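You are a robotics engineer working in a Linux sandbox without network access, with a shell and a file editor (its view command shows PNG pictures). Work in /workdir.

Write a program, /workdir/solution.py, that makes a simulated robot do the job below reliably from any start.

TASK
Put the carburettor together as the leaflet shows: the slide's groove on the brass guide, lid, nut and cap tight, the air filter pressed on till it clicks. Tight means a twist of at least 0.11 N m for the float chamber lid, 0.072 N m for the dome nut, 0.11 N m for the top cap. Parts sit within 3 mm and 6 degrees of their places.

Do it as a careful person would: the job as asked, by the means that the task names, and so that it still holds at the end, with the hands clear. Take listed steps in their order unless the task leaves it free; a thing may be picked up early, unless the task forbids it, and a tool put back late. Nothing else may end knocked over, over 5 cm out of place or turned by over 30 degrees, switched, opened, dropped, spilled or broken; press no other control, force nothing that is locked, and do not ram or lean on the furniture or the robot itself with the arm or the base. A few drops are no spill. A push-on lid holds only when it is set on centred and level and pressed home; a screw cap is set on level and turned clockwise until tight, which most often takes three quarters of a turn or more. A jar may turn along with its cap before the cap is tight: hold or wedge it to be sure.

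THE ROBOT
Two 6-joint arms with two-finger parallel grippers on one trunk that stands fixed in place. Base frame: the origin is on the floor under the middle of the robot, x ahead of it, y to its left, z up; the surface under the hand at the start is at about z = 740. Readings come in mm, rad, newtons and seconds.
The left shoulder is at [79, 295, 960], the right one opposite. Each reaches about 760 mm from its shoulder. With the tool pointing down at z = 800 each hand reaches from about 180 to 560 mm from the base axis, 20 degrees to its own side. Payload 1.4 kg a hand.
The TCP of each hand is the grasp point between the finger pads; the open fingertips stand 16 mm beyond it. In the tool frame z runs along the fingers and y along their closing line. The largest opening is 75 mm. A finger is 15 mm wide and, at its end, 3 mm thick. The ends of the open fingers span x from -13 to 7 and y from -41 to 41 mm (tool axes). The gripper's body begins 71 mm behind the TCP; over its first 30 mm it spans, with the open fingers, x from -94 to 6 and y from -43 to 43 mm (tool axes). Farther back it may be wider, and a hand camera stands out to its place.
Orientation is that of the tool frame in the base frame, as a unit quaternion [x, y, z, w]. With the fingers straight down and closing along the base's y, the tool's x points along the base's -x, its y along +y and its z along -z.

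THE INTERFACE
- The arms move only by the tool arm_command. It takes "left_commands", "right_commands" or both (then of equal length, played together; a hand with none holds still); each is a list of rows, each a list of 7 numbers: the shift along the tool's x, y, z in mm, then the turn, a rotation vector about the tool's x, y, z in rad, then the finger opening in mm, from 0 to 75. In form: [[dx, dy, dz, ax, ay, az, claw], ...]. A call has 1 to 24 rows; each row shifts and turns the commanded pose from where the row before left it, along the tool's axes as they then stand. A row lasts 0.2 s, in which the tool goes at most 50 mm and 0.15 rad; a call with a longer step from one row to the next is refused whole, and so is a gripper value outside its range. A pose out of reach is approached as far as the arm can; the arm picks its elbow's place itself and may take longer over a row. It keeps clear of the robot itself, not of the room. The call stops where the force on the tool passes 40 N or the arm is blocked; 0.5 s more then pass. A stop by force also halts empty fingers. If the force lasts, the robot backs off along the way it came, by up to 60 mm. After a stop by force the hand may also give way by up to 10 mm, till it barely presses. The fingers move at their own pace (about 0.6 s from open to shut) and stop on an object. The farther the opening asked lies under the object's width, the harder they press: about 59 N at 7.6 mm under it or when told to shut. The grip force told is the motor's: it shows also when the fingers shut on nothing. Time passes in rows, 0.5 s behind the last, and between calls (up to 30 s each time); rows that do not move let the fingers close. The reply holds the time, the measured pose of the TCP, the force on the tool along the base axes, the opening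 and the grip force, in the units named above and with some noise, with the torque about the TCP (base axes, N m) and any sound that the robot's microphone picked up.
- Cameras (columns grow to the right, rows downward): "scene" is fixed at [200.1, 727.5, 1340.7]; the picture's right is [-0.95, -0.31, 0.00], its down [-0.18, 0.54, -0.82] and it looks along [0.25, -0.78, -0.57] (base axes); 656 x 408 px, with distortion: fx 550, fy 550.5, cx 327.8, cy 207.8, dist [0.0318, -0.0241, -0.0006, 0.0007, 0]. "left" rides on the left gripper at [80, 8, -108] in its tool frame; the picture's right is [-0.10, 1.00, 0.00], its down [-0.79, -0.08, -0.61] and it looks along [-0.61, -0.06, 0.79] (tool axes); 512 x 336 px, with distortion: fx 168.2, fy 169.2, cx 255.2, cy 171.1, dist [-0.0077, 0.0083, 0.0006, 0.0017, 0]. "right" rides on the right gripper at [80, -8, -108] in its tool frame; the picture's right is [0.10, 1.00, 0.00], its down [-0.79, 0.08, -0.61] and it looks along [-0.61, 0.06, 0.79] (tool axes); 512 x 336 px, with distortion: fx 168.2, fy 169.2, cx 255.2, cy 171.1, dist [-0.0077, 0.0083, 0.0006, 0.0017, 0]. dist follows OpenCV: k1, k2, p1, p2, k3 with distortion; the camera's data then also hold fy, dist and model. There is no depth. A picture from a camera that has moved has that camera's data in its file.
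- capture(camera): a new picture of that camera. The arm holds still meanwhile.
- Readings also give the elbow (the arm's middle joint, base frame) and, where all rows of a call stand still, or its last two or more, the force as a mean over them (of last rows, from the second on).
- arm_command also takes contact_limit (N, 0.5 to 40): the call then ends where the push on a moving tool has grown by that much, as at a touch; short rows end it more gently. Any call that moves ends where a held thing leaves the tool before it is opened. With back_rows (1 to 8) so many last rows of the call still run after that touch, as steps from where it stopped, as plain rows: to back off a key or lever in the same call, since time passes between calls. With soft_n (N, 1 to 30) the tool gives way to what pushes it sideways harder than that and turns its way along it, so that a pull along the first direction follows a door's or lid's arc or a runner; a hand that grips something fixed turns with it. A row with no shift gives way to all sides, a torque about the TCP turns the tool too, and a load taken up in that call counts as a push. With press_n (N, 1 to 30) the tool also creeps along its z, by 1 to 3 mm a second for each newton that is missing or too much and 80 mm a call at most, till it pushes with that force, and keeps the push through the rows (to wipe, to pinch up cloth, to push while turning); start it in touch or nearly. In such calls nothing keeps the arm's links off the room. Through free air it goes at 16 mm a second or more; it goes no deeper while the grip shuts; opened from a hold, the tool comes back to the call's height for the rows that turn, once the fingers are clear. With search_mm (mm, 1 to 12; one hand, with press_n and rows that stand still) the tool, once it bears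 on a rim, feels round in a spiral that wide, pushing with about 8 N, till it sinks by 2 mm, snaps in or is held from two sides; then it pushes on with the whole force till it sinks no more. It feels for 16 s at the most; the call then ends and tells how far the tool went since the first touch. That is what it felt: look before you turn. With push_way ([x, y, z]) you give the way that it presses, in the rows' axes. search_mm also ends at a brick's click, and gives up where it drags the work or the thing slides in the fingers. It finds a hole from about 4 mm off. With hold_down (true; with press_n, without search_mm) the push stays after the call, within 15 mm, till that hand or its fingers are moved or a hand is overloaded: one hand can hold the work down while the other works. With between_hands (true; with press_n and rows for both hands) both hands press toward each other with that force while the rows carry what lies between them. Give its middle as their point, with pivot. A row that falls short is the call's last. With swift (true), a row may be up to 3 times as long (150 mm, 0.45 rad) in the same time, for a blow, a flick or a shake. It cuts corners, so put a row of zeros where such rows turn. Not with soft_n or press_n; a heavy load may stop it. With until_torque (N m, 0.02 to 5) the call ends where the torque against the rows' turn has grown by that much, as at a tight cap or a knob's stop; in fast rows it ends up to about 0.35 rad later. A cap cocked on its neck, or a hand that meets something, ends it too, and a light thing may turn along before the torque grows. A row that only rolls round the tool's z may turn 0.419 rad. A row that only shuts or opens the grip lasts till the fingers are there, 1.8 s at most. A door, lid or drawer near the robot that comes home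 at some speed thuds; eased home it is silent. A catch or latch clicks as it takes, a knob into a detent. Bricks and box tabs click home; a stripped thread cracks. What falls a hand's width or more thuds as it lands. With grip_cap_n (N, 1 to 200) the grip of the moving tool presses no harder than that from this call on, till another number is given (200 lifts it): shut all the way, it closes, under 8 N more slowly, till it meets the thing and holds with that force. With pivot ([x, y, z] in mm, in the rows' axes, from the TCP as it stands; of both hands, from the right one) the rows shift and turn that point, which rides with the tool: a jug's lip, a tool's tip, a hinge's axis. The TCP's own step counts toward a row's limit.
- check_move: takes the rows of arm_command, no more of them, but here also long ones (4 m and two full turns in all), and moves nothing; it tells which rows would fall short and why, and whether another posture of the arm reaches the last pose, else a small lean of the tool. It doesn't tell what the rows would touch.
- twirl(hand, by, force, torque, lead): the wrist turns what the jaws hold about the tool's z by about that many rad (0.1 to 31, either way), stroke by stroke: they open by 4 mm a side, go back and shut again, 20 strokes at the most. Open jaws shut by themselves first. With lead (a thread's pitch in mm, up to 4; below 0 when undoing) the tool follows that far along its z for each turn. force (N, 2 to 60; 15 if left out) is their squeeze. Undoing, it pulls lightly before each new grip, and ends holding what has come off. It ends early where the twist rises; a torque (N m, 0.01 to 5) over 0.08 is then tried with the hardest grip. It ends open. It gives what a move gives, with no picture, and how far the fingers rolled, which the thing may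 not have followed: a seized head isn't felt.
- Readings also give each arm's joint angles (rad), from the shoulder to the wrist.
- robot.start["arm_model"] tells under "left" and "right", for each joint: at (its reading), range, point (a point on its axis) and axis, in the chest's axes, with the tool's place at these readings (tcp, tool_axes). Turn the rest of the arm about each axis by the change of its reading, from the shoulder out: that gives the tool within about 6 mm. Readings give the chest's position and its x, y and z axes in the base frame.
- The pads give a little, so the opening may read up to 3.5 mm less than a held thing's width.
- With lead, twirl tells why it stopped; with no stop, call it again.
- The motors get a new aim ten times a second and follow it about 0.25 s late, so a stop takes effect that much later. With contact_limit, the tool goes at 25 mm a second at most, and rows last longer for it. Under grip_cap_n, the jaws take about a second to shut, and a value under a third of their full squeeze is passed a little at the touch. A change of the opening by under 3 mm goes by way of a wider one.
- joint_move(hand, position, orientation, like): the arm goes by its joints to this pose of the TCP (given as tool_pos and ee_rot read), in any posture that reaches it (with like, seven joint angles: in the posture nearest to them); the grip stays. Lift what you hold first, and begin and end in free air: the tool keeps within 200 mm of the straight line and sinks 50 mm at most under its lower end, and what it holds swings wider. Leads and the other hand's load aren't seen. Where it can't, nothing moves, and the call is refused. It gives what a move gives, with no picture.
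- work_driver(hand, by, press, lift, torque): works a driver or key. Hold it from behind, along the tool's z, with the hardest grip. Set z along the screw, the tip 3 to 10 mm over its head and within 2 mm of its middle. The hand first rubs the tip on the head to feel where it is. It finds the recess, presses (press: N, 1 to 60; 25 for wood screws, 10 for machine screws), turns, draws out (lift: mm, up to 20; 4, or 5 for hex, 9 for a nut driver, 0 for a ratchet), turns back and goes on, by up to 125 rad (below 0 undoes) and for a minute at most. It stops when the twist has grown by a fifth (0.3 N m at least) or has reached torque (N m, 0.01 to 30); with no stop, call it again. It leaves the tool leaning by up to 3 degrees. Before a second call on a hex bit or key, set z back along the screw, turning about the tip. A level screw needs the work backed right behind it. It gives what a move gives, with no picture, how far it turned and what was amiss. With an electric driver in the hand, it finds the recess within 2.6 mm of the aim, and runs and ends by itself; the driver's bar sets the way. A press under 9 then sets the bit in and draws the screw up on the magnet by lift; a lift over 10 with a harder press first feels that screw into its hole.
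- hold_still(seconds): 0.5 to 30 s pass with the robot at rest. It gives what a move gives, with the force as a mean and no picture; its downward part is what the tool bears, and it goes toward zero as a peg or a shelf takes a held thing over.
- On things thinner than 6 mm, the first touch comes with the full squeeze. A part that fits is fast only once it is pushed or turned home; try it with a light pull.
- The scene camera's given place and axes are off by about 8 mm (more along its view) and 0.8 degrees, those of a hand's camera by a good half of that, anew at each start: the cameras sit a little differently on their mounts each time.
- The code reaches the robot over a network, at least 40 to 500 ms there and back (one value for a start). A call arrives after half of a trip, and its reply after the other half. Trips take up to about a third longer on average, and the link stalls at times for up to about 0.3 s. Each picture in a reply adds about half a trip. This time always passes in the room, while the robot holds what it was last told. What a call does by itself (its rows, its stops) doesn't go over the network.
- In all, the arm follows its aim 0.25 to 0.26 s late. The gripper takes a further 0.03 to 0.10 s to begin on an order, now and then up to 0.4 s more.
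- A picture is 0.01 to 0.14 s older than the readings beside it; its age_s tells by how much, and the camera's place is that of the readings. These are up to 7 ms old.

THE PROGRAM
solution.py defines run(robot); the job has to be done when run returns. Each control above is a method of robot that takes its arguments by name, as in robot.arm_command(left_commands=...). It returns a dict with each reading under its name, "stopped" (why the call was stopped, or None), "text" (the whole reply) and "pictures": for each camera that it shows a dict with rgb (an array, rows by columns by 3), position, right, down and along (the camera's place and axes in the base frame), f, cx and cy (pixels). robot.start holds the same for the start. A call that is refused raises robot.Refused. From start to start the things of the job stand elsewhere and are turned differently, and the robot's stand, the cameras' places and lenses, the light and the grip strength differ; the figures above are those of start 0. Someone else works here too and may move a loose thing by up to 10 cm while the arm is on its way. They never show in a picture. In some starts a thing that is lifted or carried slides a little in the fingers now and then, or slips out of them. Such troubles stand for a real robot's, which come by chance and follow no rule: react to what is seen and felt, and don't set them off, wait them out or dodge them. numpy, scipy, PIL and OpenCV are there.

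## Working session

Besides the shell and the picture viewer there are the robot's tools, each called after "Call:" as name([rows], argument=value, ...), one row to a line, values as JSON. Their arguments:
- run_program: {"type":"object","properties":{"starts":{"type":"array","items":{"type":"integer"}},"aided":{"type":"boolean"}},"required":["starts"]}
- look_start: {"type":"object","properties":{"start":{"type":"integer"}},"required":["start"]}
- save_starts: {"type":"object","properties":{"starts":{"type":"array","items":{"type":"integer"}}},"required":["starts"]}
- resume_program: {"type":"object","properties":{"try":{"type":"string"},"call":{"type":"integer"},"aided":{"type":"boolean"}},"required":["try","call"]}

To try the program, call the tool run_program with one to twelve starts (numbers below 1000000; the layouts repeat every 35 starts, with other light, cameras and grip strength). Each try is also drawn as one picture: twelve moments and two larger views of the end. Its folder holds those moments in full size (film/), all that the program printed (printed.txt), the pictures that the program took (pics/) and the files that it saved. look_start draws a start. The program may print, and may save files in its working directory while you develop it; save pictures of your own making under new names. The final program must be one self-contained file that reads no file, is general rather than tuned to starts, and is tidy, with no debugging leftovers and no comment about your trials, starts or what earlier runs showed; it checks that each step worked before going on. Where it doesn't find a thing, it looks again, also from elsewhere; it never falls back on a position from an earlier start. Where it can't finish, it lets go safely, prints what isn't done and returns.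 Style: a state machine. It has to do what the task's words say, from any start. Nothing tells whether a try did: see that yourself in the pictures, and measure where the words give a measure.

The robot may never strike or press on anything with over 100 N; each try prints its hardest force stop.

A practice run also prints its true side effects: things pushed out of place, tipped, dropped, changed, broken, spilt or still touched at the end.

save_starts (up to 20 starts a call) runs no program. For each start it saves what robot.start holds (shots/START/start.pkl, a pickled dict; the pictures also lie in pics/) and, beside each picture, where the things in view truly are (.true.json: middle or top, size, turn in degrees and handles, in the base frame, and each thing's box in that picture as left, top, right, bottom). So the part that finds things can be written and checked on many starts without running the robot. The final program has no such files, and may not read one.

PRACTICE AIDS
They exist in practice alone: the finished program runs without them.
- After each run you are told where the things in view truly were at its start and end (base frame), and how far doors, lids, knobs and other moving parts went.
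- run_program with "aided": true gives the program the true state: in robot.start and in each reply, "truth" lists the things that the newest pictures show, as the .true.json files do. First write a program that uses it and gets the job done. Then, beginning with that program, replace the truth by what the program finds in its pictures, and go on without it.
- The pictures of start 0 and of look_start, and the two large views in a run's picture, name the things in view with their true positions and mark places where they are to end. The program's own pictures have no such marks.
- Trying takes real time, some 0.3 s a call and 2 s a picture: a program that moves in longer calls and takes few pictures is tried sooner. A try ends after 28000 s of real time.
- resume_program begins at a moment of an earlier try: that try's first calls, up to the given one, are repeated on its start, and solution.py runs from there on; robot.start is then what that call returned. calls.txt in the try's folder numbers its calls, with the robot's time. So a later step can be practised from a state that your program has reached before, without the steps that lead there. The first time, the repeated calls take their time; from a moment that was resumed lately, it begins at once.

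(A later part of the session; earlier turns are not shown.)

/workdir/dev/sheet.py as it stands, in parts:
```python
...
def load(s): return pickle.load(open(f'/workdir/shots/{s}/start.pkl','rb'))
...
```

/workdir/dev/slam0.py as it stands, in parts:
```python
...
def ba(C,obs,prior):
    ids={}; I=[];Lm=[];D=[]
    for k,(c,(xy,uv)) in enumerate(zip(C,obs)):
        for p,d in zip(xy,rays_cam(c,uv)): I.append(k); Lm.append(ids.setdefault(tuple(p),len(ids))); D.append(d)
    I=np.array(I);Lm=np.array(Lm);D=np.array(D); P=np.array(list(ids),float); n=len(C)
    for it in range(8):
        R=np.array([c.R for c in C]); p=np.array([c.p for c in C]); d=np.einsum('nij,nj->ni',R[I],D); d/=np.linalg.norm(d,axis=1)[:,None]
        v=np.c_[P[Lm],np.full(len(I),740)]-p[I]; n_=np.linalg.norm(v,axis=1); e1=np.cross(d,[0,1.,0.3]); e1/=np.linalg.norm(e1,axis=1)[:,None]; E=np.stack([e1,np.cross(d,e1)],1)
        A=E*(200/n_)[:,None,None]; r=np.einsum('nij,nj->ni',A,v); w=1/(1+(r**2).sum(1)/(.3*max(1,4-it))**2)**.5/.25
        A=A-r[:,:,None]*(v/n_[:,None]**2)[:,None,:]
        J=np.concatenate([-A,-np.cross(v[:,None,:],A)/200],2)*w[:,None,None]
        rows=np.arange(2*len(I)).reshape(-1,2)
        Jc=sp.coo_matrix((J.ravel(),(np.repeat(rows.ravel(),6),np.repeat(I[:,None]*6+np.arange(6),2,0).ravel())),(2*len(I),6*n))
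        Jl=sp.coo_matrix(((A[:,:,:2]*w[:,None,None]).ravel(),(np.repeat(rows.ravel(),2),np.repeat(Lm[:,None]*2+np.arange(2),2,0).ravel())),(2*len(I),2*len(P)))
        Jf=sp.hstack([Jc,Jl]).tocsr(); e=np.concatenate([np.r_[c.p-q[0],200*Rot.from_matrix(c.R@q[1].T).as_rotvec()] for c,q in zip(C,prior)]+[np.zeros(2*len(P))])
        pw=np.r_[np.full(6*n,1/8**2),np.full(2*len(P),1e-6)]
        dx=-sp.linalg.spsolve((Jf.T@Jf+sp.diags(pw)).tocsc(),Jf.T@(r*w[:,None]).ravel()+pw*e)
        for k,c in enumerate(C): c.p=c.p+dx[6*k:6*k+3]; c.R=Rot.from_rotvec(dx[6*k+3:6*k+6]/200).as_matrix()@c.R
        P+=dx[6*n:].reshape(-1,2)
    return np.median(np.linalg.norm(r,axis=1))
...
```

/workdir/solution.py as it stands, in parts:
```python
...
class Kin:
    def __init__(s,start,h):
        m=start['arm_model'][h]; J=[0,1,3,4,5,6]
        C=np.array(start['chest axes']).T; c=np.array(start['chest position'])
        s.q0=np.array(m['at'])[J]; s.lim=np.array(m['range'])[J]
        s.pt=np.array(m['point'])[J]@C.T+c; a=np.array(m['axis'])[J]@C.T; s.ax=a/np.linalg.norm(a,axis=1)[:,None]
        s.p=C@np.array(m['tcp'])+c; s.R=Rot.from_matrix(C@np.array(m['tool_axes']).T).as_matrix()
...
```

```bash
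mkdir -p /workdir/dev/src; cd /workdir/dev/src; cat > 00_head.py <<'E'
"""Assembles the carburettor with two soft arms that are steered by their hand cameras."""
import cv2
import numpy as np
from scipy import sparse
from scipy.optimize import linear_sum_assignment
from scipy.sparse.linalg import spsolve
from scipy.spatial.transform import Rotation

TABLE = 740.0                      # height of the bench top; lengths are in mm, angles in rad
UP = np.array([0.0, 0.0, 1.0])
DEG = np.pi / 180
LEVER = 200.0                      # mm that one rad counts for where shifts and turns are mixed


class Trouble(Exception):
    """A step did not work out."""


# ---------------------------------------------------------------- geometry

def turn(vector):
    return cv2.Rodrigues(np.asarray(vector, float))[0]


def turn_vector(matrix):
    return Rotation.from_matrix(matrix).as_rotvec()


def about_z(angle):
    return turn([0, 0, angle])


def wrap(angle, period=2 * np.pi):
    return (angle + period / 2) % period - period / 2


def unit(vectors):
    return vectors / np.maximum(np.linalg.norm(vectors, axis=-1, keepdims=True), 1e-9)


def length(vector):
    return float(np.linalg.norm(vector))


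def heading(vector):
    return float(np.arctan2(vector[1], vector[0]))


def blur(image, sigma):
    return cv2.GaussianBlur(image, (0, 0), sigma)


class Pose:
    """A place p and an orientation R."""

    def __init__(self, p=(0, 0, 0), R=None):
        self.p = np.array(p, float)
        self.R = np.eye(3) if R is None else np.array(R, float)

    def __matmul__(self, other):
        return Pose(self.p + self.R @ other.p, self.R @ other.R)

    def __call__(self, points):
        return np.asarray(points, float) @ self.R.T + self.p

    def inverse(self):
        return Pose(-self.R.T @ self.p, self.R.T)

    def shifted(self, shift):
        return Pose(self.p + shift, self.R)

    def raised(self, height):
        return self.shifted(UP * height)

    def stepped(self, step):
        """This pose after a step of six numbers: a shift, and a turn times LEVER."""
        return Pose(self.p + step[:3], turn(step[3:] / LEVER) @ self.R)

    def step_to(self, other):
        return np.r_[other.p - self.p, LEVER * turn_vector(other.R @ self.R.T)]

    def turned_about(self, point, vector):
        R = turn(vector)
        return Pose(point + R @ (self.p - point), R @ self.R)

    @property
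    def yaw(self):
        return heading(self.R[:, 0])

    @property
    def tilt(self):
        return float(np.arccos(np.clip(self.R[2, 2], -1, 1)))


def standing(x, y, yaw=0.0):
    return Pose([x, y, TABLE], about_z(yaw))


def tool_axes(yaw, lean=0.0):
    """Fingers down with the camera looking along yaw; a lean swings the fingertips that way."""
    return about_z(yaw) @ turn([0, -lean, 0]) @ np.diag([-1.0, 1.0, -1.0])


E
cat > 10_arm.py <<'E'
# ---------------------------------------------------------------- the arms

class Link:
    """The robot's controls; keeps the newest readings and the sounds heard."""

    def __init__(self, robot):
        self.robot = robot
        self.readings = robot.start
        self.sounds = []

    def call(self, name, **arguments):
        reply = getattr(self.robot, name)(**arguments)
        if "left_tool_pos" in reply:
            self.readings = reply
        self.sounds += [str(reply[key]) for key in reply if "sound" in key or "heard" in key]
        return reply


class Arm:
    """One arm, steered joint by joint: each motor's aim leads by what friction holds back."""

    JOINTS = [0, 1, 3, 4, 5, 6]
    STIFFNESS = np.array([80.0, 80.0, 80.0, 10.0, 10.0, 10.0])            # N m per rad
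    FRICTION = np.array([8.5, 29.0, 17.0, 24.0, 24.0, 16.0]) / 1000       # rad of lag

    def __init__(self, link, side):
        self.link, self.side = link, side
        start = link.readings
        model = start["arm_model"][side]
        chest = Pose(start["chest position"], np.array(start["chest axes"]).T)
        self.zero = np.array(model["at"])[self.JOINTS]
        self.range = np.array(model["range"])[self.JOINTS]
        self.points = chest(np.array(model["point"])[self.JOINTS])
        self.axes = unit(np.array(model["axis"])[self.JOINTS] @ chest.R.T)
        axes = Rotation.from_matrix(np.array(model["tool_axes"]).T).as_matrix()
        self.tool_at_zero = chest @ Pose(model["tcp"], axes)
        self.base = self.points[0]
        self.given_mount = self.tool_at_zero.inverse() @ given_pose(start["pictures"][side])
        self.errors = np.zeros(12)          # joint offsets and the camera's step off its mount
        self.drift = Pose()                 # what the newest picture adds to the calibrated model
        self.aim = self.zero.copy()
        self.claw = 75.0
        self.bias = np.zeros(6)
        self.friction = self.FRICTION.copy()

    # -- kinematics

    def chain(self, q):
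        """The tool's pose at these joint angles, and each joint's point and axis."""
        R, p = np.eye(3), np.zeros(3)
        points, axes = np.empty((6, 3)), np.empty((6, 3))
        for j in range(6):
            points[j], axes[j] = R @ self.points[j] + p, R @ self.axes[j]
            R = R @ turn(self.axes[j] * (q[j] - self.zero[j]))
            p = points[j] - R @ self.points[j]
        return Pose(p, R) @ self.tool_at_zero, points, axes

    def jacobian(self, q, point=None):
        tool, points, axes = self.chain(q)
        at = tool.p if point is None else point
        return tool, np.vstack([np.cross(axes, at - points).T, LEVER * axes.T])

    def invert(self, pose, seed):
        q = np.array(seed, float)
        for _ in range(25):
            tool, J = self.jacobian(q)
            miss = tool.step_to(pose)
            if np.abs(miss).max() < 0.01:
                return q
            step = np.linalg.solve(J.T @ J + 4 * np.eye(6), J.T @ miss)
            q += step * min(1, 0.5 / np.abs(step).max())
        return None

    @property
    def offsets(self):
        return self.errors[:6] / LEVER

    @property
    def mount(self):
        return self.given_mount.stepped(self.errors[6:])

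    def model_camera(self, q):
        return self.chain(q + self.offsets)[0] @ self.mount

    def pose_at(self, q):
        """Where the tool truly is when the joints read q."""
        return self.drift @ self.chain(q + self.offsets)[0]

    def solve(self, pose, seed=None, margin=0.08):
        """The readings at which the tool truly is at pose, or None if that is out of reach."""
        q = self.invert(self.drift.inverse() @ pose, (self.q if seed is None else seed) + self.offsets)
        if q is None:
            return None
        q = q - self.offsets
        return q if self.room(q) > margin else None

    def room(self, q):
        """How far the joints are from their ends and the elbow from stretching out."""
        return float(min((q - self.range[:, 0]).min(), (self.range[:, 1] - q).min(), q[2] - 0.45))

    def seed_for(self, pose):
        """A rough posture for a tool pose."""
        way = heading(pose.p - self.base)
        across = pose.R[:, 1]
        roll = wrap(heading(across) - np.pi / 2 - way)
        sign = self.axes[0, 2]
        return np.array([sign * way, 0.6, 1.4, 0.9, np.pi / 2, -sign * roll])

    # -- readings

    def reading(self, name):
        return self.link.readings[self.side + "_" + name]

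    @property
    def q(self):
        """The joint readings, sharpened with the finer reading of the tool's place."""
        q = np.array(self.reading("joint angles"))[self.JOINTS]
        tool, J = self.jacobian(q)
        J = J[:3]
        return q + J.T @ np.linalg.solve(J @ J.T + 1e4 * np.eye(3), self.reading("tool_pos") - tool.p)

    @property
    def pose(self):
        return self.pose_at(self.q)

    @property
    def opening(self):
        return float(self.reading("opening"))

    # -- moving

    def rows_to(self, aims, claw):
        """Rows that take the motors' aim through the given joint angles."""
        rows, here, last = [], self.chain(self.aim)[0], self.aim
        for aim in aims:
            size = np.abs(here.step_to(self.chain(aim)[0]))
            count = int(max(length(size[:3]) / 40, length(size[3:]) / LEVER / 0.13)) + 1
            for i in range(1, count + 1):
                there = self.chain(last + (aim - last) * i / count)[0]
                step = here.inverse() @ there
                rows.append([*step.p.tolist(), *turn_vector(step.R).tolist(), float(claw)])
                here = there
            last = aim
        return rows

    def play(self, aims, claw=None, **options):
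        """Sends the aims; if the call is cut short, finds out where the aim was left."""
        self.claw = self.claw if claw is None else claw
        aims = [np.clip(aim, self.range[:, 0] + 0.01, self.range[:, 1] - 0.01) for aim in aims]
        rows = self.rows_to(aims, self.claw)
        self.aim = aims[-1]
        for i in range(0, len(rows), 24):
            reply = self.link.call("arm_command", **{self.side + "_commands": rows[i:i + 24]}, **options)
            if reply["stopped"] or any("reach" in key for key in reply):
                self.regain_aim()
                return False
        return True

    def regain_aim(self):
        q = self.q
        tool = self.chain(q)[0]
        self.link.call("joint_move", hand=self.side, position=tool.p.tolist(),
                       orientation=Rotation.from_matrix(tool.R).as_quat().tolist(),
                       like=np.insert(q, 2, 0.0).tolist())
        self.aim = q

    def lead(self, way):
        return self.bias + way * self.friction

    def follow(self, path, claw=None, rest=0):
        """Moves the joints along a path of readings, the aim leading each joint the way it goes."""
        start = last = self.q
        way = np.clip((self.aim - last - self.bias) / self.friction, -1, 1)
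        aims, since = [], start.copy()
        for i, q in enumerate(path):
            ahead = path[min(i + 1, len(path) - 1)] - last
            new = np.where(np.abs(ahead) > 0.002, np.sign(ahead), way)
            if np.abs(new - way).max() > 0.7:
                since = np.where(np.abs(new - way) > 0.7, last, since)
                if not aims:
                    aims.append(last + self.lead(new))
            way = new
            aims.append(q + self.lead(way))
            last = q
        done = self.play(aims + aims[-1:] * rest, claw)
        if done:
            self.learn(np.abs(self.q - since) > 0.012, way)
        return done

    def learn(self, moved, way):
        """Joints that slid show how far they now lag behind the aim."""
        surprise = self.aim - self.q - self.lead(way)
        self.bias = np.where(moved & (np.abs(surprise) < 0.035), self.bias + 0.7 * surprise, self.bias)

    def line(self, goal, pace, start=None):
        """Joint angles along a straight line of the tool, pace mm apart."""
        q = self.q if start is None else start
        here = self.pose_at(q)
        step = here.step_to(goal)
        count = int(np.ceil(max(length(step[:3]), 1.3 * length(step[3:]), 0.1) / pace))
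        path = []
        for i in range(1, count + 1):
            q = self.solve(here.stepped(step * i / count), q, margin=0.0)
            if q is None:
                return None
            path.append(q)
        return path

    def swing(self, goal, claw=None):
        """Goes to joint angles in free air, easing in and out."""
        start = self.q
        count = int(np.ceil(np.abs(goal - start).sum() / 0.1)) + 2
        share = np.linspace(0, 1, count + 1)[1:]
        share = 0.6 * share + 0.4 * share * share * (3 - 2 * share)
        return self.follow([start + (goal - start) * s for s in share], claw, rest=1)

    def grip(self, claw, **options):
        self.play([self.aim] * 2, claw, **options)


E
cat > 20_view.py <<'E'
# ---------------------------------------------------------------- pictures

def given_pose(picture):
    axes = np.array([picture["right"], picture["down"], picture["along"]]).T
    return Pose(picture["position"], Rotation.from_matrix(axes).as_matrix())


def grey_of_gripper(picture):
    """The camera's colour cast, read off the grey gripper that is always in its picture."""
    colour = picture["rgb"][285:330, 225:285].reshape(-1, 3).mean(0) + 2
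    return (colour / colour.mean()).astype(np.float32)


class View:
    """A picture without lens distortion and colour cast, with the place of its camera."""

    def __init__(self, picture, cast, pose):
        self.pose = pose
        self.K = np.array([[picture["f"], 0, picture["cx"]], [0, picture["fy"], picture["cy"]], [0, 0, 1]])
        self.size = picture["rgb"].shape[1::-1]
        maps = cv2.initUndistortRectifyMap(self.K, np.array(picture["dist"], float), None, self.K,
                                           self.size, cv2.CV_32FC1)
        rgb = cv2.remap(picture["rgb"].astype(np.float32), *maps, cv2.INTER_CUBIC)
        inside = cv2.remap(np.ones(maps[0].shape, np.uint8), *maps, cv2.INTER_NEAREST)
        self.valid = cv2.erode(inside, np.ones((5, 5), np.uint8), borderValue=0)
        self.rgb = (np.maximum(rgb, 0) + 2) / cast
        self.light = np.log(self.rgb @ np.float32([0.4, 0.45, 0.15]))
        smooth = np.log(blur(self.rgb, 0.8))
        self.red, self.yellow = smooth[..., 0] - smooth[..., 1], smooth[..., 1] - smooth[..., 2]
        bench = (self.red > 0.13) & (self.red < 0.42) & (self.yellow > 0.08) & (self.yellow < 0.42)
        bench = cv2.morphologyEx(bench.astype(np.uint8), cv2.MORPH_OPEN, np.ones((3, 3), np.uint8))
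        self.bench = cv2.morphologyEx(bench, cv2.MORPH_CLOSE, np.ones((3, 3), np.uint8)) & self.valid

    def project(self, points):
        local = (points - self.pose.p) @ self.pose.R
        return (local / np.maximum(local[..., 2:], 1.0)) @ self.K[:2].T

    def rays(self, pixels):
        """Unit rays through the pixels, in the camera's own axes."""
        return unit(np.c_[pixels, np.ones(len(pixels))] @ np.linalg.inv(self.K).T)

    def sample(self, image, pixels):
        pixels = np.asarray(pixels, np.float32)
        flat = pixels.reshape(-1, pixels.shape[-2], 2) if pixels.ndim > 2 else pixels[None]
        values = cv2.remap(image, flat, None, cv2.INTER_LINEAR)
        return values.reshape(pixels.shape[:-1] + image.shape[2:])

    def from_above(self, image, corner, shape, height=TABLE, cell=1.0):
        """The image laid on a level plane; rows run along x and columns along y from corner."""
        plane = np.array([[0, cell, corner[0]], [cell, 0, corner[1]], [0, 0, height]])
        plane[:, 2] -= self.pose.p
        to_camera = self.pose.R.T @ plane
        flat = cv2.warpPerspective(image, self.K @ to_camera, shape[::-1],
                                   flags=cv2.INTER_LINEAR | cv2.WARP_INVERSE_MAP)
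        a, b, c = to_camera[2]
        depth = (a * np.arange(shape[1]) + b * np.arange(shape[0])[:, None] + c).astype(np.float32)
        flat[depth < 10] = 0
        return flat, np.maximum(depth, 10)


class BenchMap:
    """The grain of mat and bench top at 1 mm a cell; it tells where a camera truly is."""

    CORNER, SHAPE, PATCH = np.array([100, -400]), (700, 800), 15

    def __init__(self):
        self.clear()

    def clear(self):
        self.total = np.zeros(self.SHAPE, np.float32)
        self.weight = np.zeros(self.SHAPE, np.float32)

    def grain(self, view):
        mask = cv2.erode(view.bench, np.ones((5, 5), np.uint8)).astype(np.float32)
        both, depth = view.from_above(np.dstack([view.light, mask]), self.CORNER, self.SHAPE)
        coarse = np.sqrt(depth ** 3 / (view.pose.p[2] - TABLE)) / view.K[0, 0]
        mask = ((both[..., 1] > 0.99) & (coarse < 2.4)).astype(np.float32)
        light = both[..., 0] * mask
        detail = blur(light, 1) / (blur(mask, 1) + 1e-4) - blur(light, 4) / (blur(mask, 4) + 1e-4)
        return np.tanh(detail / 0.03) * mask, (mask / np.maximum(coarse, 0.8) ** 3).astype(np.float32)

    def add(self, view):
        grain, weight = self.grain(view)
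        self.total += grain * weight
        self.weight += weight

    def match(self, view, reach):
        """Map cells that the view shows, and the camera's rays to them."""
        grain, weight = self.grain(view)
        known, half = self.total / (self.weight + 1e-6), self.PATCH
        shared = cv2.blur(((weight > 0) & (self.weight > 0)).astype(np.float32), (2 * half + 1,) * 2)
        cells, found = [], []
        for i, j in 48 + 16 * np.argwhere(shared[48:-48:16, 48:-48:16] > 0.6):
            wide = half + reach
            fit = cv2.matchTemplate(grain[i - wide:i + wide + 1, j - wide:j + wide + 1],
                                    known[i - half:i + half + 1, j - half:j + half + 1], cv2.TM_CCORR_NORMED)
            a, b = np.unravel_index(fit.argmax(), fit.shape)
            if fit[a, b] < 0.4 or not (0 < a < 2 * reach and 0 < b < 2 * reach):
                continue
            n = fit[a - 1:a + 2, b - 1:b + 2].astype(float)
            mixed = (n[0, 2] + n[2, 0] - n[0, 0] - n[2, 2]) / 4
            bend = np.array([[2 * n[1, 1] - n[0, 1] - n[2, 1], mixed], [mixed, 2 * n[1, 1] - n[1, 0] - n[1, 2]]])
            if np.linalg.eigvalsh(bend)[0] > 0.02:
                fine = np.linalg.solve(bend, [(n[2, 1] - n[0, 1]) / 2, (n[1, 2] - n[1, 0]) / 2])
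                cells.append([i, j])
                found.append(fine + [i + a - reach, j + b - reach])
        cells, found = (np.c_[np.reshape(c, (-1, 2)) + self.CORNER, np.full(len(c), TABLE)] for c in (cells, found))
        return cells, unit((found - view.pose.p) @ view.pose.R)

    def locate(self, view, reaches):
        """Moves the view to where it fits the map; returns how many patches agree."""
        expected, agree = view.pose, 0
        doubt = reaches[0] / 3
        for reach in reaches:
            cells, rays = self.match(view, reach)
            if len(cells) < 8:
                break
            for scale in np.geomspace(reach / 2, 0.4, 10):
                miss, slope = ray_misses(view.pose.p, rays @ view.pose.R.T, cells)
                size = np.linalg.norm(miss, axis=1)
                weight = 1 / (1 + (size / scale) ** 2) / max(scale, 0.6)
                A = (slope * weight[:, None, None]).reshape(-1, 6)
                pull = A.T @ (miss * weight[:, None]).ravel() + expected.step_to(view.pose) / doubt ** 2
                view.pose = view.pose.stepped(-np.linalg.solve(A.T @ A + np.eye(6) / doubt ** 2, pull))
            agree = int((size < 0.3 + reaches[0] / 25).sum())
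            agree *= agree > 0.3 * len(size)
        if agree < 12:
            view.pose = expected
            return 0
        return agree


def ray_misses(origins, rays, points):
    """By how much rays miss their points, and how that changes with a step of the camera."""
    to_point = points - origins
    distance = np.linalg.norm(to_point, axis=1)
    across = unit(np.cross(rays, [0.0, 1.0, 0.3]))
    basis = np.stack([across, np.cross(rays, across)], 1) * (LEVER / distance)[:, None, None]
    miss = np.einsum("nij,nj->ni", basis, to_point)
    basis = basis - miss[:, :, None] * (to_point / distance[:, None] ** 2)[:, None, :]
    return miss, -np.concatenate([basis, np.cross(to_point[:, None, :], basis) / LEVER], 2)


# How far the joints' zeros and the camera's mount may be off, and how far a pose strays from the model.
ERROR_SPREAD = np.array([3, 5, 5, 12, 8, 8, 5, 5, 5, 1.5, 1.5, 1.5])
POSE_SPREAD = 0.8


def model_miss(view):
    """How far a view lies from its arm's model, and how that changes with the arm's errors."""
    arm = view.arm
    camera = arm.model_camera(view.q)
    tool, J = arm.jacobian(view.q + arm.offsets, camera.p)
    return camera.step_to(view.pose), -np.hstack([J / LEVER, np.kron(np.eye(2), tool.R)])


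def adjust_bundle(views, arms, bench):
    """Fits the views' poses, the map's patches and the arms' errors to each other."""
    matches = [bench.match(view, 5) for view in views]
    owner = np.concatenate([np.full(len(cells), i) for i, (cells, _) in enumerate(matches)])
    spots, spot = np.unique(np.vstack([cells for cells, _ in matches]), axis=0, return_inverse=True)
    rays = np.vstack([rays for _, rays in matches])
    first_arm, first_spot = 6 * len(views), 6 * len(views) + 12 * len(arms)
    size = first_spot + 2 * len(spots)
    columns = np.c_[6 * owner[:, None] + np.arange(6), first_spot + 2 * spot.reshape(-1, 1) + np.arange(2)]
    index = (np.repeat(np.arange(2 * len(owner)), 8), np.repeat(columns, 2, 0).ravel())
    for scale in (2.0, 1.0, 0.6, 0.4, 0.3, 0.3):
        origins, axes = np.array([v.pose.p for v in views]), np.array([v.pose.R for v in views])
        miss, slope = ray_misses(origins[owner], np.einsum("nij,nj->ni", axes[owner], rays), spots[spot.ravel()])
        weight = 1 / np.sqrt(1 + (miss ** 2).sum(1) / scale ** 2) / 0.4
        slope = np.concatenate([slope, -slope[:, :, :2]], 2) * weight[:, None, None]
        blocks = [sparse.coo_matrix((slope.ravel(), index), (2 * len(owner), size))]
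        misses = [(miss * weight[:, None]).ravel()]
        for i, view in enumerate(views):
            block, at = np.zeros((6, size)), first_arm + 12 * arms.index(view.arm)
            off, block[:, at:at + 12] = model_miss(view)
            block[:, 6 * i:6 * i + 6] = np.eye(6)
            blocks.append(sparse.coo_matrix(block / POSE_SPREAD))
            misses.append(off / POSE_SPREAD)
        for k, arm in enumerate(arms):
            rows, values = arm_priors(arm)
            block = np.zeros((len(rows), size))
            block[:, first_arm + 12 * k:first_arm + 12 * k + 12] = rows
            blocks.append(sparse.coo_matrix(block))
            misses.append(values)
        A = sparse.vstack(blocks).tocsr()
        step = -spsolve((A.T @ A + 1e-5 * sparse.eye(size)).tocsc(), A.T @ np.concatenate(misses))
        for i, view in enumerate(views):
            view.pose = view.pose.stepped(step[6 * i:6 * i + 6])
        for k, arm in enumerate(arms):
            arm.errors = arm.errors + step[first_arm + 12 * k:first_arm + 12 * k + 12]
        spots[:, :2] += step[first_spot:].reshape(-1, 2)
    bench.clear()
    for view in views:
        bench.add(view)


def arm_priors(arm):
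    """What is known of an arm's errors without the map, as weighted rows and their misses."""
    return np.diag(1 / ERROR_SPREAD), arm.errors / ERROR_SPREAD


E
cd /workdir; cat > dev/devlog.py <<'E'
import pickle, time as _time, traceback
np.set_printoptions(precision=2, suppress=True, linewidth=170)
class Logged:
    def __init__(s,robot): s._r=robot; s.start=robot.start; s.Refused=robot.Refused; s.log=[('start',{},robot.start)]; s.t0=_time.time()
    def __getattr__(s,n):
        def f(**k):
            o=getattr(s._r,n)(**k); s.log.append((n,k,o))
            x={a:b for a,b in o.items() if not a.startswith(('left_','right_','chest','left joints','right joints')) and a not in('text','time','pictures','truth','taken') and b}
            if x: print('  [%d] %s'%(len(s.log)-1,n),x)
            return o
        return f
    def save(s):
        pickle.dump(s.log,open('log.pkl','wb')); print('calls',len(s.log)-1,'pics',sum(n=='capture' for n,_,_ in s.log),'real %.0f s'%(_time.time()-s.t0),'cpu %.0f'%_time.process_time())
E
cat > dev/e4.py <<'E'
SURVEY=[(300,80,880,-10,0),(400,120,870,-55,10),(480,110,880,10,25),(380,60,870,45,-5),(520,20,880,-25,35),(340,20,850,-85,15)]
def run(robot):
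    robot=Logged(robot); link=Link(robot); arms=[Arm(link,s) for s in('left','right')]
    try:
        def park(a):
            sg=np.sign(a.base[1]); P=Pose([230,sg*300,980],tool_axes(0)); a.swing(a.solve(P,a.seed_for(P)))
        park(arms[1])
        for a in arms:
            sg=np.sign(a.base[1])
            for x,y,z,yaw,lean in SURVEY:
                P=Pose([x,sg*y,z],tool_axes(sg*yaw*DEG,lean*DEG)); q=a.solve(P,a.seed_for(P))
                if q is None: print('no',x,y); continue
                a.swing(q); robot.log[-1][2]['aim']=a.aim.copy(); robot.log[-1][2]['want']=q
                link.call('capture',camera=a.side)
            park(a)
        link.call('capture',camera='scene')
    finally: robot.save()
E
cat dev/src/*.py dev/devlog.py dev/e4.py > solution.py
python3 - <<'E'
import pickle
exec(open('solution.py').read())
class Rb: start=pickle.load(open('shots/0/start.pkl','rb'))
link=Link(Rb)
for s in('left','right'):
    a=Arm(link,s); sg=np.sign(a.base[1])
    for x,y,z,yaw,lean in SURVEY+[(230,300,980,0,0)]:
        P=Pose([x,sg*y,z],tool_axes(sg*yaw*DEG,lean*DEG)); print(a.seed_for(P),a.solve(P,a.seed_for(P)))
E
```

```text
[0.74 0.6  1.4  0.9  1.57 0.57] [0.68 0.41 1.73 1.   1.57 0.5 ]
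[ 0.49  0.6   1.4   0.9   1.57 -0.47] [ 0.5   0.5   1.63  0.86  1.49 -0.45]
[0.42 0.6  1.4  0.9  1.57 0.6 ] [0.46 0.58 1.47 0.73 1.83 0.59]
[0.64 0.6  1.4  0.9  1.57 1.43] [0.5  0.61 1.48 1.07 1.49 1.29]
[0.55 0.6  1.4  0.9  1.57 0.11] [0.56 0.71 1.33 0.49 1.64 0.1 ]
[ 0.79  0.6   1.4   0.9   1.57 -0.7 ] [ 0.78  0.5   1.7   0.74  1.4  -0.68]
[-0.    0.6   1.4   0.9   1.57 -0.  ] [-0.   -0.22  2.02  1.34  1.57 -0.  ]
[0.74 0.6  1.4  0.9  1.57 0.57] [0.68 0.41 1.73 1.   1.57 0.5 ]
[ 0.49  0.6   1.4   0.9   1.57 -0.47] [ 0.5   0.5   1.63  0.86  1.49 -0.45]
[0.43 0.6  1.4  0.9  1.57 0.6 ] [0.46 0.58 1.47 0.73 1.83 0.59]
[0.64 0.6  1.4  0.9  1.57 1.43] [0.5  0.61 1.48 1.07 1.49 1.29]
[0.55 0.6  1.4  0.9  1.57 0.11] [0.56 0.71 1.33 0.49 1.64 0.1 ]
[ 0.79  0.6   1.4   0.9   1.57 -0.7 ] [ 0.78  0.51  1.7   0.74  1.4  -0.68]
[0.   0.6  1.4  0.9  1.57 0.  ] [ 0.   -0.22  2.02  1.34  1.57  0.  ]
```

Call:
run_program(starts=[0,1,9,13,16,17,19,20,21,23,31,33])

```text
start 0: the program ran to its end; ended at 91 s after 36 calls; force stops 0; side effects: none; picture: runs/007_start0/film.png
truly, at the start (base frame, mm): carburettor body middle [416.0, 129.0, 778.0], turned 180.0 degrees; brass float middle [384.0, -61.0, 758.0], turned 13.0 degrees; fuel union middle [295.0, 170.0, 745.0], turned 158.0 degrees; throttle slide middle [287.0, -36.0, 757.0], turned 119.0 degrees; slide spring middle [496.0, -111.0, 755.0], turned -169.0 degrees; float chamber lid middle [266.0, 62.0, 757.0], turned 159.0 degrees; dome nut middle [509.0, 177.0, 748.0], turned 75.0 degrees; top cap middle [523.0, -29.0, 754.0], turned -26.0 degrees; air filter middle [431.0, 10.0, 754.0], turned -180.0 degrees; sprocket middle [525.0, 390.0, 761.0], turned -70.0 degrees; wheel hub middle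 [525.0, 555.0, 768.0], turned -90.0 degrees
truly, at the end (base frame, mm): carburettor body middle [416.0, 129.0, 778.0], turned 180.0 degrees; brass float middle [384.0, -61.0, 758.0], turned 13.0 degrees; fuel union middle [295.0, 170.0, 745.0], turned 158.0 degrees; throttle slide middle [287.0, -36.0, 757.0], turned 119.0 degrees; slide spring middle [496.0, -111.0, 755.0], turned -169.0 degrees; float chamber lid middle [266.0, 62.0, 757.0], turned 159.0 degrees; dome nut middle [509.0, 177.0, 748.0], turned 75.0 degrees; top cap middle [523.0, -29.0, 754.0], turned -26.0 degrees; air filter middle [431.0, 10.0, 754.0], turned -180.0 degrees; sprocket middle [525.0, 390.0, 761.0], turned -70.0 degrees; wheel hub middle [525.0, 555.0, 768.0], turned -90.0 degrees
calls 36 pics 13 real 90 s cpu 1

start 1: the program ran to its end; ended at 90 s after 35 calls; force stops 0; side effects: none; picture: runs/007_start1/film.png
truly, at the start (base frame, mm): carburettor body middle [500.0, -96.0, 778.0], turned -35.0 degrees; brass float middle [437.0, 164.0, 758.0], turned 85.0 degrees; fuel union middle [377.0, 95.0, 745.0], turned -77.0 degrees; throttle slide middle [274.0, -67.0, 757.0], turned -75.0 degrees; slide spring middle [352.0, -65.0, 755.0], turned 159.0 degrees; float chamber lid middle [268.0, 61.0, 757.0], turned 61.0 degrees; dome nut middle [406.0, 6.0, 748.0], turned 109.0 degrees; top cap middle [311.0, -204.0, 754.0], turned 118.0 degrees; air filter middle [241.0, 163.0, 754.0], turned -149.0 degrees; sprocket middle [475.0, 290.0, 761.0], turned -70.0 degrees; carburettor leaflet middle [683.0, 8.0, 873.0], turned -89.0 degrees; wheel hub middle [475.0, 455.0, 768.0], turned -90.0 degrees
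truly, at the end (base frame, mm): carburettor body middle [500.0, -96.0, 778.0], turned -35.0 degrees; brass float middle [437.0, 164.0, 758.0], turned 85.0 degrees; fuel union middle [377.0, 95.0, 745.0], turned -77.0 degrees; throttle slide middle [274.0, -67.0, 757.0], turned -75.0 degrees; slide spring middle [352.0, -65.0, 755.0], turned 159.0 degrees; float chamber lid middle [268.0, 61.0, 757.0], turned 61.0 degrees; dome nut middle [406.0, 6.0, 748.0], turned 109.0 degrees; top cap middle [311.0, -204.0, 754.0], turned 118.0 degrees; air filter middle [241.0, 163.0, 754.0], turned -149.0 degrees; sprocket middle [475.0, 290.0, 761.0], turned -70.0 degrees; wheel hub middle [475.0, 455.0, 768.0], turned -90.0 degrees
calls 35 pics 13 real 90 s cpu 1

start 9: the program ran to its end; ended at 91 s after 35 calls; force stops 0; side effects: none; picture: runs/007_start9/film.png
truly, at the start (base frame, mm): carburettor body middle [414.0, -138.0, 778.0], turned -1.0 degrees; brass float middle [434.0, -56.0, 758.0], turned 71.0 degrees; fuel union middle [557.0, 75.0, 745.0], turned -97.0 degrees; throttle slide middle [617.0, -92.0, 757.0], turned -79.0 degrees; slide spring middle [600.0, -126.0, 755.0], turned -152.0 degrees; float chamber lid middle [528.0, -158.0, 757.0], turned -111.0 degrees; dome nut middle [412.0, 23.0, 748.0], turned -89.0 degrees; top cap middle [611.0, -229.0, 754.0], turned 55.0 degrees; air filter middle [564.0, -20.0, 754.0], turned 3.0 degrees
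truly, at the end (base frame, mm): carburettor body middle [414.0, -138.0, 778.0], turned -1.0 degrees; brass float middle [434.0, -56.0, 758.0], turned 71.0 degrees; fuel union middle [557.0, 75.0, 745.0], turned -97.0 degrees; throttle slide middle [617.0, -92.0, 757.0], turned -79.0 degrees; slide spring middle [600.0, -126.0, 755.0], turned -152.0 degrees; float chamber lid middle [528.0, -158.0, 757.0], turned -111.0 degrees; dome nut middle [412.0, 23.0, 748.0], turned -89.0 degrees; top cap middle [611.0, -229.0, 754.0], turned 55.0 degrees; air filter middle [564.0, -20.0, 754.0], turned 3.0 degrees
calls 35 pics 13 real 88 s cpu 1

start 13: the program ran to its end; ended at 93 s after 36 calls; force stops 0; side effects: none; picture: runs/007_start13/film.png
truly, at the start (base frame, mm): carburettor body middle [259.0, -84.0, 778.0], turned 99.0 degrees; brass float middle [479.0, -43.0, 758.0], turned -166.0 degrees; fuel union middle [343.0, -75.0, 745.0], turned -78.0 degrees; throttle slide middle [428.0, 0.0, 757.0], turned -143.0 degrees; slide spring middle [352.0, -167.0, 755.0], turned 22.0 degrees; float chamber lid middle [265.0, 136.0, 757.0], turned -143.0 degrees; dome nut middle [300.0, -221.0, 748.0], turned 150.0 degrees; top cap middle [398.0, 68.0, 754.0], turned 145.0 degrees; air filter middle [487.0, -206.0, 754.0], turned -10.0 degrees; wheel hub middle [475.0, 455.0, 768.0], turned -90.0 degrees; sprocket middle [475.0, 290.0, 761.0], turned -70.0 degrees; wheel hub leaflet middle [724.0, 455.0, 873.0], turned -90.0 degrees
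truly, at the end (base frame, mm): carburettor body middle [259.0, -84.0, 778.0], turned 99.0 degrees; brass float middle [479.0, -43.0, 758.0], turned -166.0 degrees; fuel union middle [343.0, -75.0, 745.0], turned -78.0 degrees; throttle slide middle [428.0, 0.0, 757.0], turned -143.0 degrees; slide spring middle [352.0, -167.0, 755.0], turned 22.0 degrees; float chamber lid middle [265.0, 136.0, 757.0], turned -143.0 degrees; dome nut middle [300.0, -221.0, 748.0], turned 150.0 degrees; top cap middle [398.0, 68.0, 754.0], turned 145.0 degrees; air filter middle [487.0, -206.0, 754.0], turned -10.0 degrees; sprocket middle [475.0, 290.0, 761.0], turned -70.0 degrees; wheel hub middle [475.0, 455.0, 768.0], turned -90.0 degrees
calls 36 pics 13 real 90 s cpu 1

start 16: the program ran to its end; ended at 95 s after 36 calls; force stops 0; side effects: none; picture: runs/007_start16/film.png
truly, at the start (base frame, mm): carburettor body middle [413.0, -7.0, 778.0], turned 14.0 degrees; brass float middle [570.0, 21.0, 758.0], turned 91.0 degrees; fuel union middle [342.0, -159.0, 745.0], turned 46.0 degrees; throttle slide middle [649.0, 49.0, 757.0], turned 23.0 degrees; slide spring middle [619.0, -101.0, 755.0], turned 38.0 degrees; float chamber lid middle [515.0, 160.0, 757.0], turned -38.0 degrees; dome nut middle [468.0, -98.0, 748.0], turned 8.0 degrees; top cap middle [584.0, 78.0, 754.0], turned 80.0 degrees; air filter middle [360.0, 183.0, 754.0], turned -11.0 degrees; wheel hub middle [625.0, 505.0, 768.0], turned -90.0 degrees; sprocket middle [625.0, 340.0, 761.0], turned -70.0 degrees
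truly, at the end (base frame, mm): carburettor body middle [413.0, -7.0, 778.0], turned 14.0 degrees; brass float middle [570.0, 21.0, 758.0], turned 91.0 degrees; fuel union middle [342.0, -159.0, 745.0], turned 46.0 degrees; throttle slide middle [649.0, 49.0, 757.0], turned 23.0 degrees; slide spring middle [619.0, -101.0, 755.0], turned 38.0 degrees; float chamber lid middle [515.0, 160.0, 757.0], turned -38.0 degrees; dome nut middle [468.0, -98.0, 748.0], turned 8.0 degrees; top cap middle [584.0, 78.0, 754.0], turned 80.0 degrees; air filter middle [360.0, 183.0, 754.0], turned -11.0 degrees
calls 36 pics 13 real 84 s cpu 1

start 17: the program ran to its end; ended at 103 s after 36 calls; force stops 0; side effects: none; picture: runs/007_start17/film.png
truly, at the start (base frame, mm): carburettor body middle [423.0, -132.0, 778.0], turned 83.0 degrees; brass float middle [372.0, 162.0, 758.0], turned 14.0 degrees; fuel union middle [488.0, -43.0, 745.0], turned -28.0 degrees; throttle slide middle [346.0, -137.0, 757.0], turned 36.0 degrees; slide spring middle [584.0, -58.0, 755.0], turned 92.0 degrees; float chamber lid middle [548.0, 124.0, 757.0], turned 44.0 degrees; dome nut middle [368.0, 16.0, 748.0], turned -137.0 degrees; top cap middle [536.0, -204.0, 754.0], turned 28.0 degrees; air filter middle [468.0, 61.0, 754.0], turned 26.0 degrees; wheel hub middle [575.0, 455.0, 768.0], turned -90.0 degrees; sprocket middle [575.0, 290.0, 761.0], turned -70.0 degrees
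truly, at the end (base frame, mm): carburettor body middle [423.0, -132.0, 778.0], turned 83.0 degrees; brass float middle [372.0, 162.0, 758.0], turned 14.0 degrees; fuel union middle [488.0, -43.0, 745.0], turned -28.0 degrees; throttle slide middle [346.0, -137.0, 757.0], turned 36.0 degrees; slide spring middle [584.0, -58.0, 755.0], turned 92.0 degrees; float chamber lid middle [548.0, 124.0, 757.0], turned 44.0 degrees; dome nut middle [368.0, 16.0, 748.0], turned -137.0 degrees; top cap middle [536.0, -204.0, 754.0], turned 28.0 degrees; air filter middle [468.0, 61.0, 754.0], turned 26.0 degrees; sprocket middle [575.0, 290.0, 761.0], turned -70.0 degrees; wheel hub middle [575.0, 455.0, 768.0], turned -90.0 degrees
calls 36 pics 13 real 89 s cpu 1

start 19: the program ran to its end; ended at 89 s after 35 calls; force stops 0; side effects: none; picture: runs/007_start19/film.png
truly, at the start (base frame, mm): carburettor body middle [434.0, -96.0, 778.0], turned 165.0 degrees; brass float middle [188.0, -20.0, 758.0], turned -63.0 degrees; fuel union middle [292.0, -35.0, 745.0], turned -164.0 degrees; throttle slide middle [428.0, 62.0, 757.0], turned -162.0 degrees; slide spring middle [250.0, -133.0, 755.0], turned -13.0 degrees; float chamber lid middle [443.0, -209.0, 757.0], turned 38.0 degrees; dome nut middle [191.0, -127.0, 748.0], turned -135.0 degrees; top cap middle [314.0, 29.0, 754.0], turned -121.0 degrees; air filter middle [330.0, -118.0, 754.0], turned -84.0 degrees; carburettor leaflet middle [645.0, -43.0, 873.0], turned -90.0 degrees; sprocket middle [475.0, 290.0, 761.0], turned -70.0 degrees
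truly, at the end (base frame, mm): carburettor body middle [434.0, -96.0, 778.0], turned 165.0 degrees; brass float middle [188.0, -20.0, 758.0], turned -63.0 degrees; fuel union middle [292.0, -35.0, 745.0], turned -164.0 degrees; throttle slide middle [428.0, 62.0, 757.0], turned -162.0 degrees; slide spring middle [250.0, -133.0, 755.0], turned -13.0 degrees; float chamber lid middle [443.0, -209.0, 757.0], turned 38.0 degrees; dome nut middle [191.0, -127.0, 748.0], turned -135.0 degrees; top cap middle [314.0, 29.0, 754.0], turned -121.0 degrees; air filter middle [330.0, -118.0, 754.0], turned -84.0 degrees; sprocket middle [475.0, 290.0, 761.0], turned -70.0 degrees; wheel hub middle [475.0, 455.0, 768.0], turned -90.0 degrees
calls 35 pics 13 real 86 s cpu 1

start 20: the program ran to its end; ended at 100 s after 35 calls; force stops 0; side effects: none; picture: runs/007_start20/film.png
truly, at the start (base frame, mm): carburettor body middle [451.0, -150.0, 778.0], turned 59.0 degrees; brass float middle [699.0, 134.0, 758.0], turned -88.0 degrees; fuel union middle [479.0, -39.0, 745.0], turned 85.0 degrees; throttle slide middle [324.0, -89.0, 757.0], turned -75.0 degrees; slide spring middle [390.0, -31.0, 755.0], turned -175.0 degrees; float chamber lid middle [454.0, 96.0, 757.0], turned -21.0 degrees; dome nut middle [568.0, -38.0, 748.0], turned -78.0 degrees; top cap middle [655.0, 36.0, 754.0], turned -9.0 degrees; air filter middle [341.0, 138.0, 754.0], turned -33.0 degrees; carburettor leaflet middle [546.0, -331.0, 873.0], turned -176.0 degrees
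truly, at the end (base frame, mm): carburettor body middle [451.0, -150.0, 778.0], turned 59.0 degrees; brass float middle [699.0, 134.0, 758.0], turned -88.0 degrees; fuel union middle [479.0, -39.0, 745.0], turned 85.0 degrees; throttle slide middle [324.0, -89.0, 757.0], turned -75.0 degrees; slide spring middle [390.0, -31.0, 755.0], turned -175.0 degrees; float chamber lid middle [454.0, 96.0, 757.0], turned -21.0 degrees; dome nut middle [568.0, -38.0, 748.0], turned -78.0 degrees; top cap middle [655.0, 36.0, 754.0], turned -9.0 degrees; air filter middle [341.0, 138.0, 754.0], turned -33.0 degrees; carburettor leaflet middle [546.0, -331.0, 873.0], turned -176.0 degrees
calls 35 pics 13 real 100 s cpu 1

start 21: the program ran to its end; ended at 90 s after 35 calls; force stops 0; side effects: none; picture: runs/007_start21/film.png
truly, at the start (base frame, mm): carburettor body middle [307.0, -89.0, 778.0], turned -61.0 degrees; brass float middle [194.0, 3.0, 758.0], turned 101.0 degrees; fuel union middle [472.0, -68.0, 745.0], turned 113.0 degrees; throttle slide middle [468.0, 60.0, 757.0], turned 74.0 degrees; slide spring middle [255.0, -205.0, 755.0], turned -46.0 degrees; float chamber lid middle [442.0, -132.0, 757.0], turned 20.0 degrees; dome nut middle [204.0, -149.0, 748.0], turned 64.0 degrees; top cap middle [277.0, -260.0, 754.0], turned -20.0 degrees; air filter middle [393.0, -251.0, 754.0], turned -69.0 degrees; sprocket middle [475.0, 240.0, 761.0], turned -70.0 degrees; carburettor leaflet middle [642.0, -66.0, 873.0], turned -89.0 degrees
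truly, at the end (base frame, mm): carburettor body middle [307.0, -89.0, 778.0], turned -61.0 degrees; brass float middle [194.0, 3.0, 758.0], turned 101.0 degrees; fuel union middle [472.0, -68.0, 745.0], turned 113.0 degrees; throttle slide middle [468.0, 60.0, 757.0], turned 74.0 degrees; slide spring middle [255.0, -205.0, 755.0], turned -46.0 degrees; float chamber lid middle [442.0, -132.0, 757.0], turned 20.0 degrees; dome nut middle [204.0, -149.0, 748.0], turned 64.0 degrees; top cap middle [277.0, -260.0, 754.0], turned -20.0 degrees; air filter middle [393.0, -251.0, 754.0], turned -69.0 degrees; sprocket middle [475.0, 240.0, 761.0], turned -70.0 degrees; wheel hub middle [475.0, 405.0, 768.0], turned -90.0 degrees
calls 35 pics 13 real 91 s cpu 1

start 23: the program ran to its end; ended at 92 s after 36 calls; force stops 0; side effects: none; picture: runs/007_start23/film.png
truly, at the start (base frame, mm): carburettor body middle [392.0, -13.0, 778.0], turned -99.0 degrees; brass float middle [557.0, 205.0, 758.0], turned -125.0 degrees; fuel union middle [547.0, 83.0, 745.0], turned -44.0 degrees; throttle slide middle [498.0, 38.0, 757.0], turned 90.0 degrees; slide spring middle [374.0, -105.0, 755.0], turned -78.0 degrees; float chamber lid middle [690.0, -35.0, 757.0], turned -39.0 degrees; dome nut middle [569.0, 15.0, 748.0], turned 29.0 degrees; top cap middle [629.0, 130.0, 754.0], turned 142.0 degrees; air filter middle [487.0, -95.0, 754.0], turned 60.0 degrees; sprocket middle [625.0, 340.0, 761.0], turned -70.0 degrees
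truly, at the end (base frame, mm): carburettor body middle [392.0, -13.0, 778.0], turned -99.0 degrees; brass float middle [557.0, 205.0, 758.0], turned -125.0 degrees; fuel union middle [547.0, 83.0, 745.0], turned -44.0 degrees; throttle slide middle [498.0, 38.0, 757.0], turned 90.0 degrees; slide spring middle [374.0, -105.0, 755.0], turned -78.0 degrees; float chamber lid middle [690.0, -35.0, 757.0], turned -39.0 degrees; dome nut middle [569.0, 15.0, 748.0], turned 29.0 degrees; top cap middle [629.0, 130.0, 754.0], turned 142.0 degrees; air filter middle [487.0, -95.0, 754.0], turned 60.0 degrees
calls 36 pics 13 real 82 s cpu 1

start 31: the program ran to its end; ended at 92 s after 36 calls; force stops 0; side effects: none; picture: runs/007_start31/film.png
truly, at the start (base frame, mm): carburettor body middle [432.0, -66.0, 778.0], turned -173.0 degrees; brass float middle [564.0, 6.0, 758.0], turned 116.0 degrees; fuel union middle [513.0, 160.0, 745.0], turned 173.0 degrees; throttle slide middle [544.0, 100.0, 757.0], turned -122.0 degrees; slide spring middle [612.0, 44.0, 755.0], turned 79.0 degrees; float chamber lid middle [581.0, 254.0, 757.0], turned 173.0 degrees; dome nut middle [296.0, -14.0, 748.0], turned 111.0 degrees; top cap middle [392.0, 162.0, 754.0], turned 100.0 degrees; air filter middle [447.0, 72.0, 754.0], turned 172.0 degrees; sprocket middle [575.0, 390.0, 761.0], turned -70.0 degrees
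truly, at the end (base frame, mm): carburettor body middle [432.0, -66.0, 778.0], turned -173.0 degrees; brass float middle [564.0, 6.0, 758.0], turned 116.0 degrees; fuel union middle [513.0, 160.0, 745.0], turned 173.0 degrees; throttle slide middle [544.0, 100.0, 757.0], turned -122.0 degrees; slide spring middle [612.0, 44.0, 755.0], turned 79.0 degrees; float chamber lid middle [581.0, 254.0, 757.0], turned 173.0 degrees; dome nut middle [296.0, -14.0, 748.0], turned 111.0 degrees; top cap middle [392.0, 162.0, 754.0], turned 100.0 degrees; air filter middle [447.0, 72.0, 754.0], turned 172.0 degrees; sprocket middle [575.0, 390.0, 761.0], turned -70.0 degrees
calls 36 pics 13 real 81 s cpu 1

start 33: the program ran to its end; ended at 88 s after 35 calls; force stops 0; side effects: none; picture: runs/007_start33/film.png
truly, at the start (base frame, mm): carburettor body middle [422.0, -5.0, 778.0], turned 117.0 degrees; brass float middle [276.0, -193.0, 758.0], turned -92.0 degrees; fuel union middle [361.0, 150.0, 745.0], turned -113.0 degrees; throttle slide middle [472.0, 129.0, 757.0], turned 31.0 degrees; slide spring middle [448.0, -85.0, 755.0], turned -4.0 degrees; float chamber lid middle [420.0, 89.0, 757.0], turned -98.0 degrees; dome nut middle [344.0, -66.0, 748.0], turned 27.0 degrees; top cap middle [465.0, -145.0, 754.0], turned 29.0 degrees; air filter middle [393.0, -131.0, 754.0], turned -102.0 degrees; sprocket middle [525.0, 290.0, 761.0], turned -70.0 degrees
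truly, at the end (base frame, mm): carburettor body middle [422.0, -5.0, 778.0], turned 117.0 degrees; brass float middle [276.0, -193.0, 758.0], turned -92.0 degrees; fuel union middle [361.0, 150.0, 745.0], turned -113.0 degrees; throttle slide middle [472.0, 129.0, 757.0], turned 31.0 degrees; slide spring middle [448.0, -85.0, 755.0], turned -4.0 degrees; float chamber lid middle [420.0, 89.0, 757.0], turned -98.0 degrees; dome nut middle [344.0, -66.0, 748.0], turned 27.0 degrees; top cap middle [465.0, -145.0, 754.0], turned 29.0 degrees; air filter middle [393.0, -131.0, 754.0], turned -102.0 degrees; sprocket middle [525.0, 290.0, 761.0], turned -70.0 degrees; wheel hub middle [525.0, 455.0, 768.0], turned -90.0 degrees
calls 35 pics 13 real 90 s cpu 1
```

```bash
cd /workdir; ls runs; tail -qn3 runs/*/printed.txt | grep -E "calls|no |\[.*stopped" | tail -20
```

```text
002_start1
004_start0
005_start0
006_start0
007_start0
007_start1
007_start13
007_start16
007_start17
007_start19
007_start20
007_start21
007_start23
007_start31
007_start33
007_start9
calls 36 pics 13 real 90 s cpu 1
calls 35 pics 13 real 90 s cpu 1
calls 36 pics 13 real 90 s cpu 1
calls 36 pics 13 real 84 s cpu 1
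calls 36 pics 13 real 89 s cpu 1
calls 35 pics 13 real 86 s cpu 1
calls 35 pics 13 real 100 s cpu 1
calls 35 pics 13 real 91 s cpu 1
calls 36 pics 13 real 82 s cpu 1
calls 36 pics 13 real 81 s cpu 1
calls 35 pics 13 real 90 s cpu 1
calls 35 pics 13 real 88 s cpu 1
```

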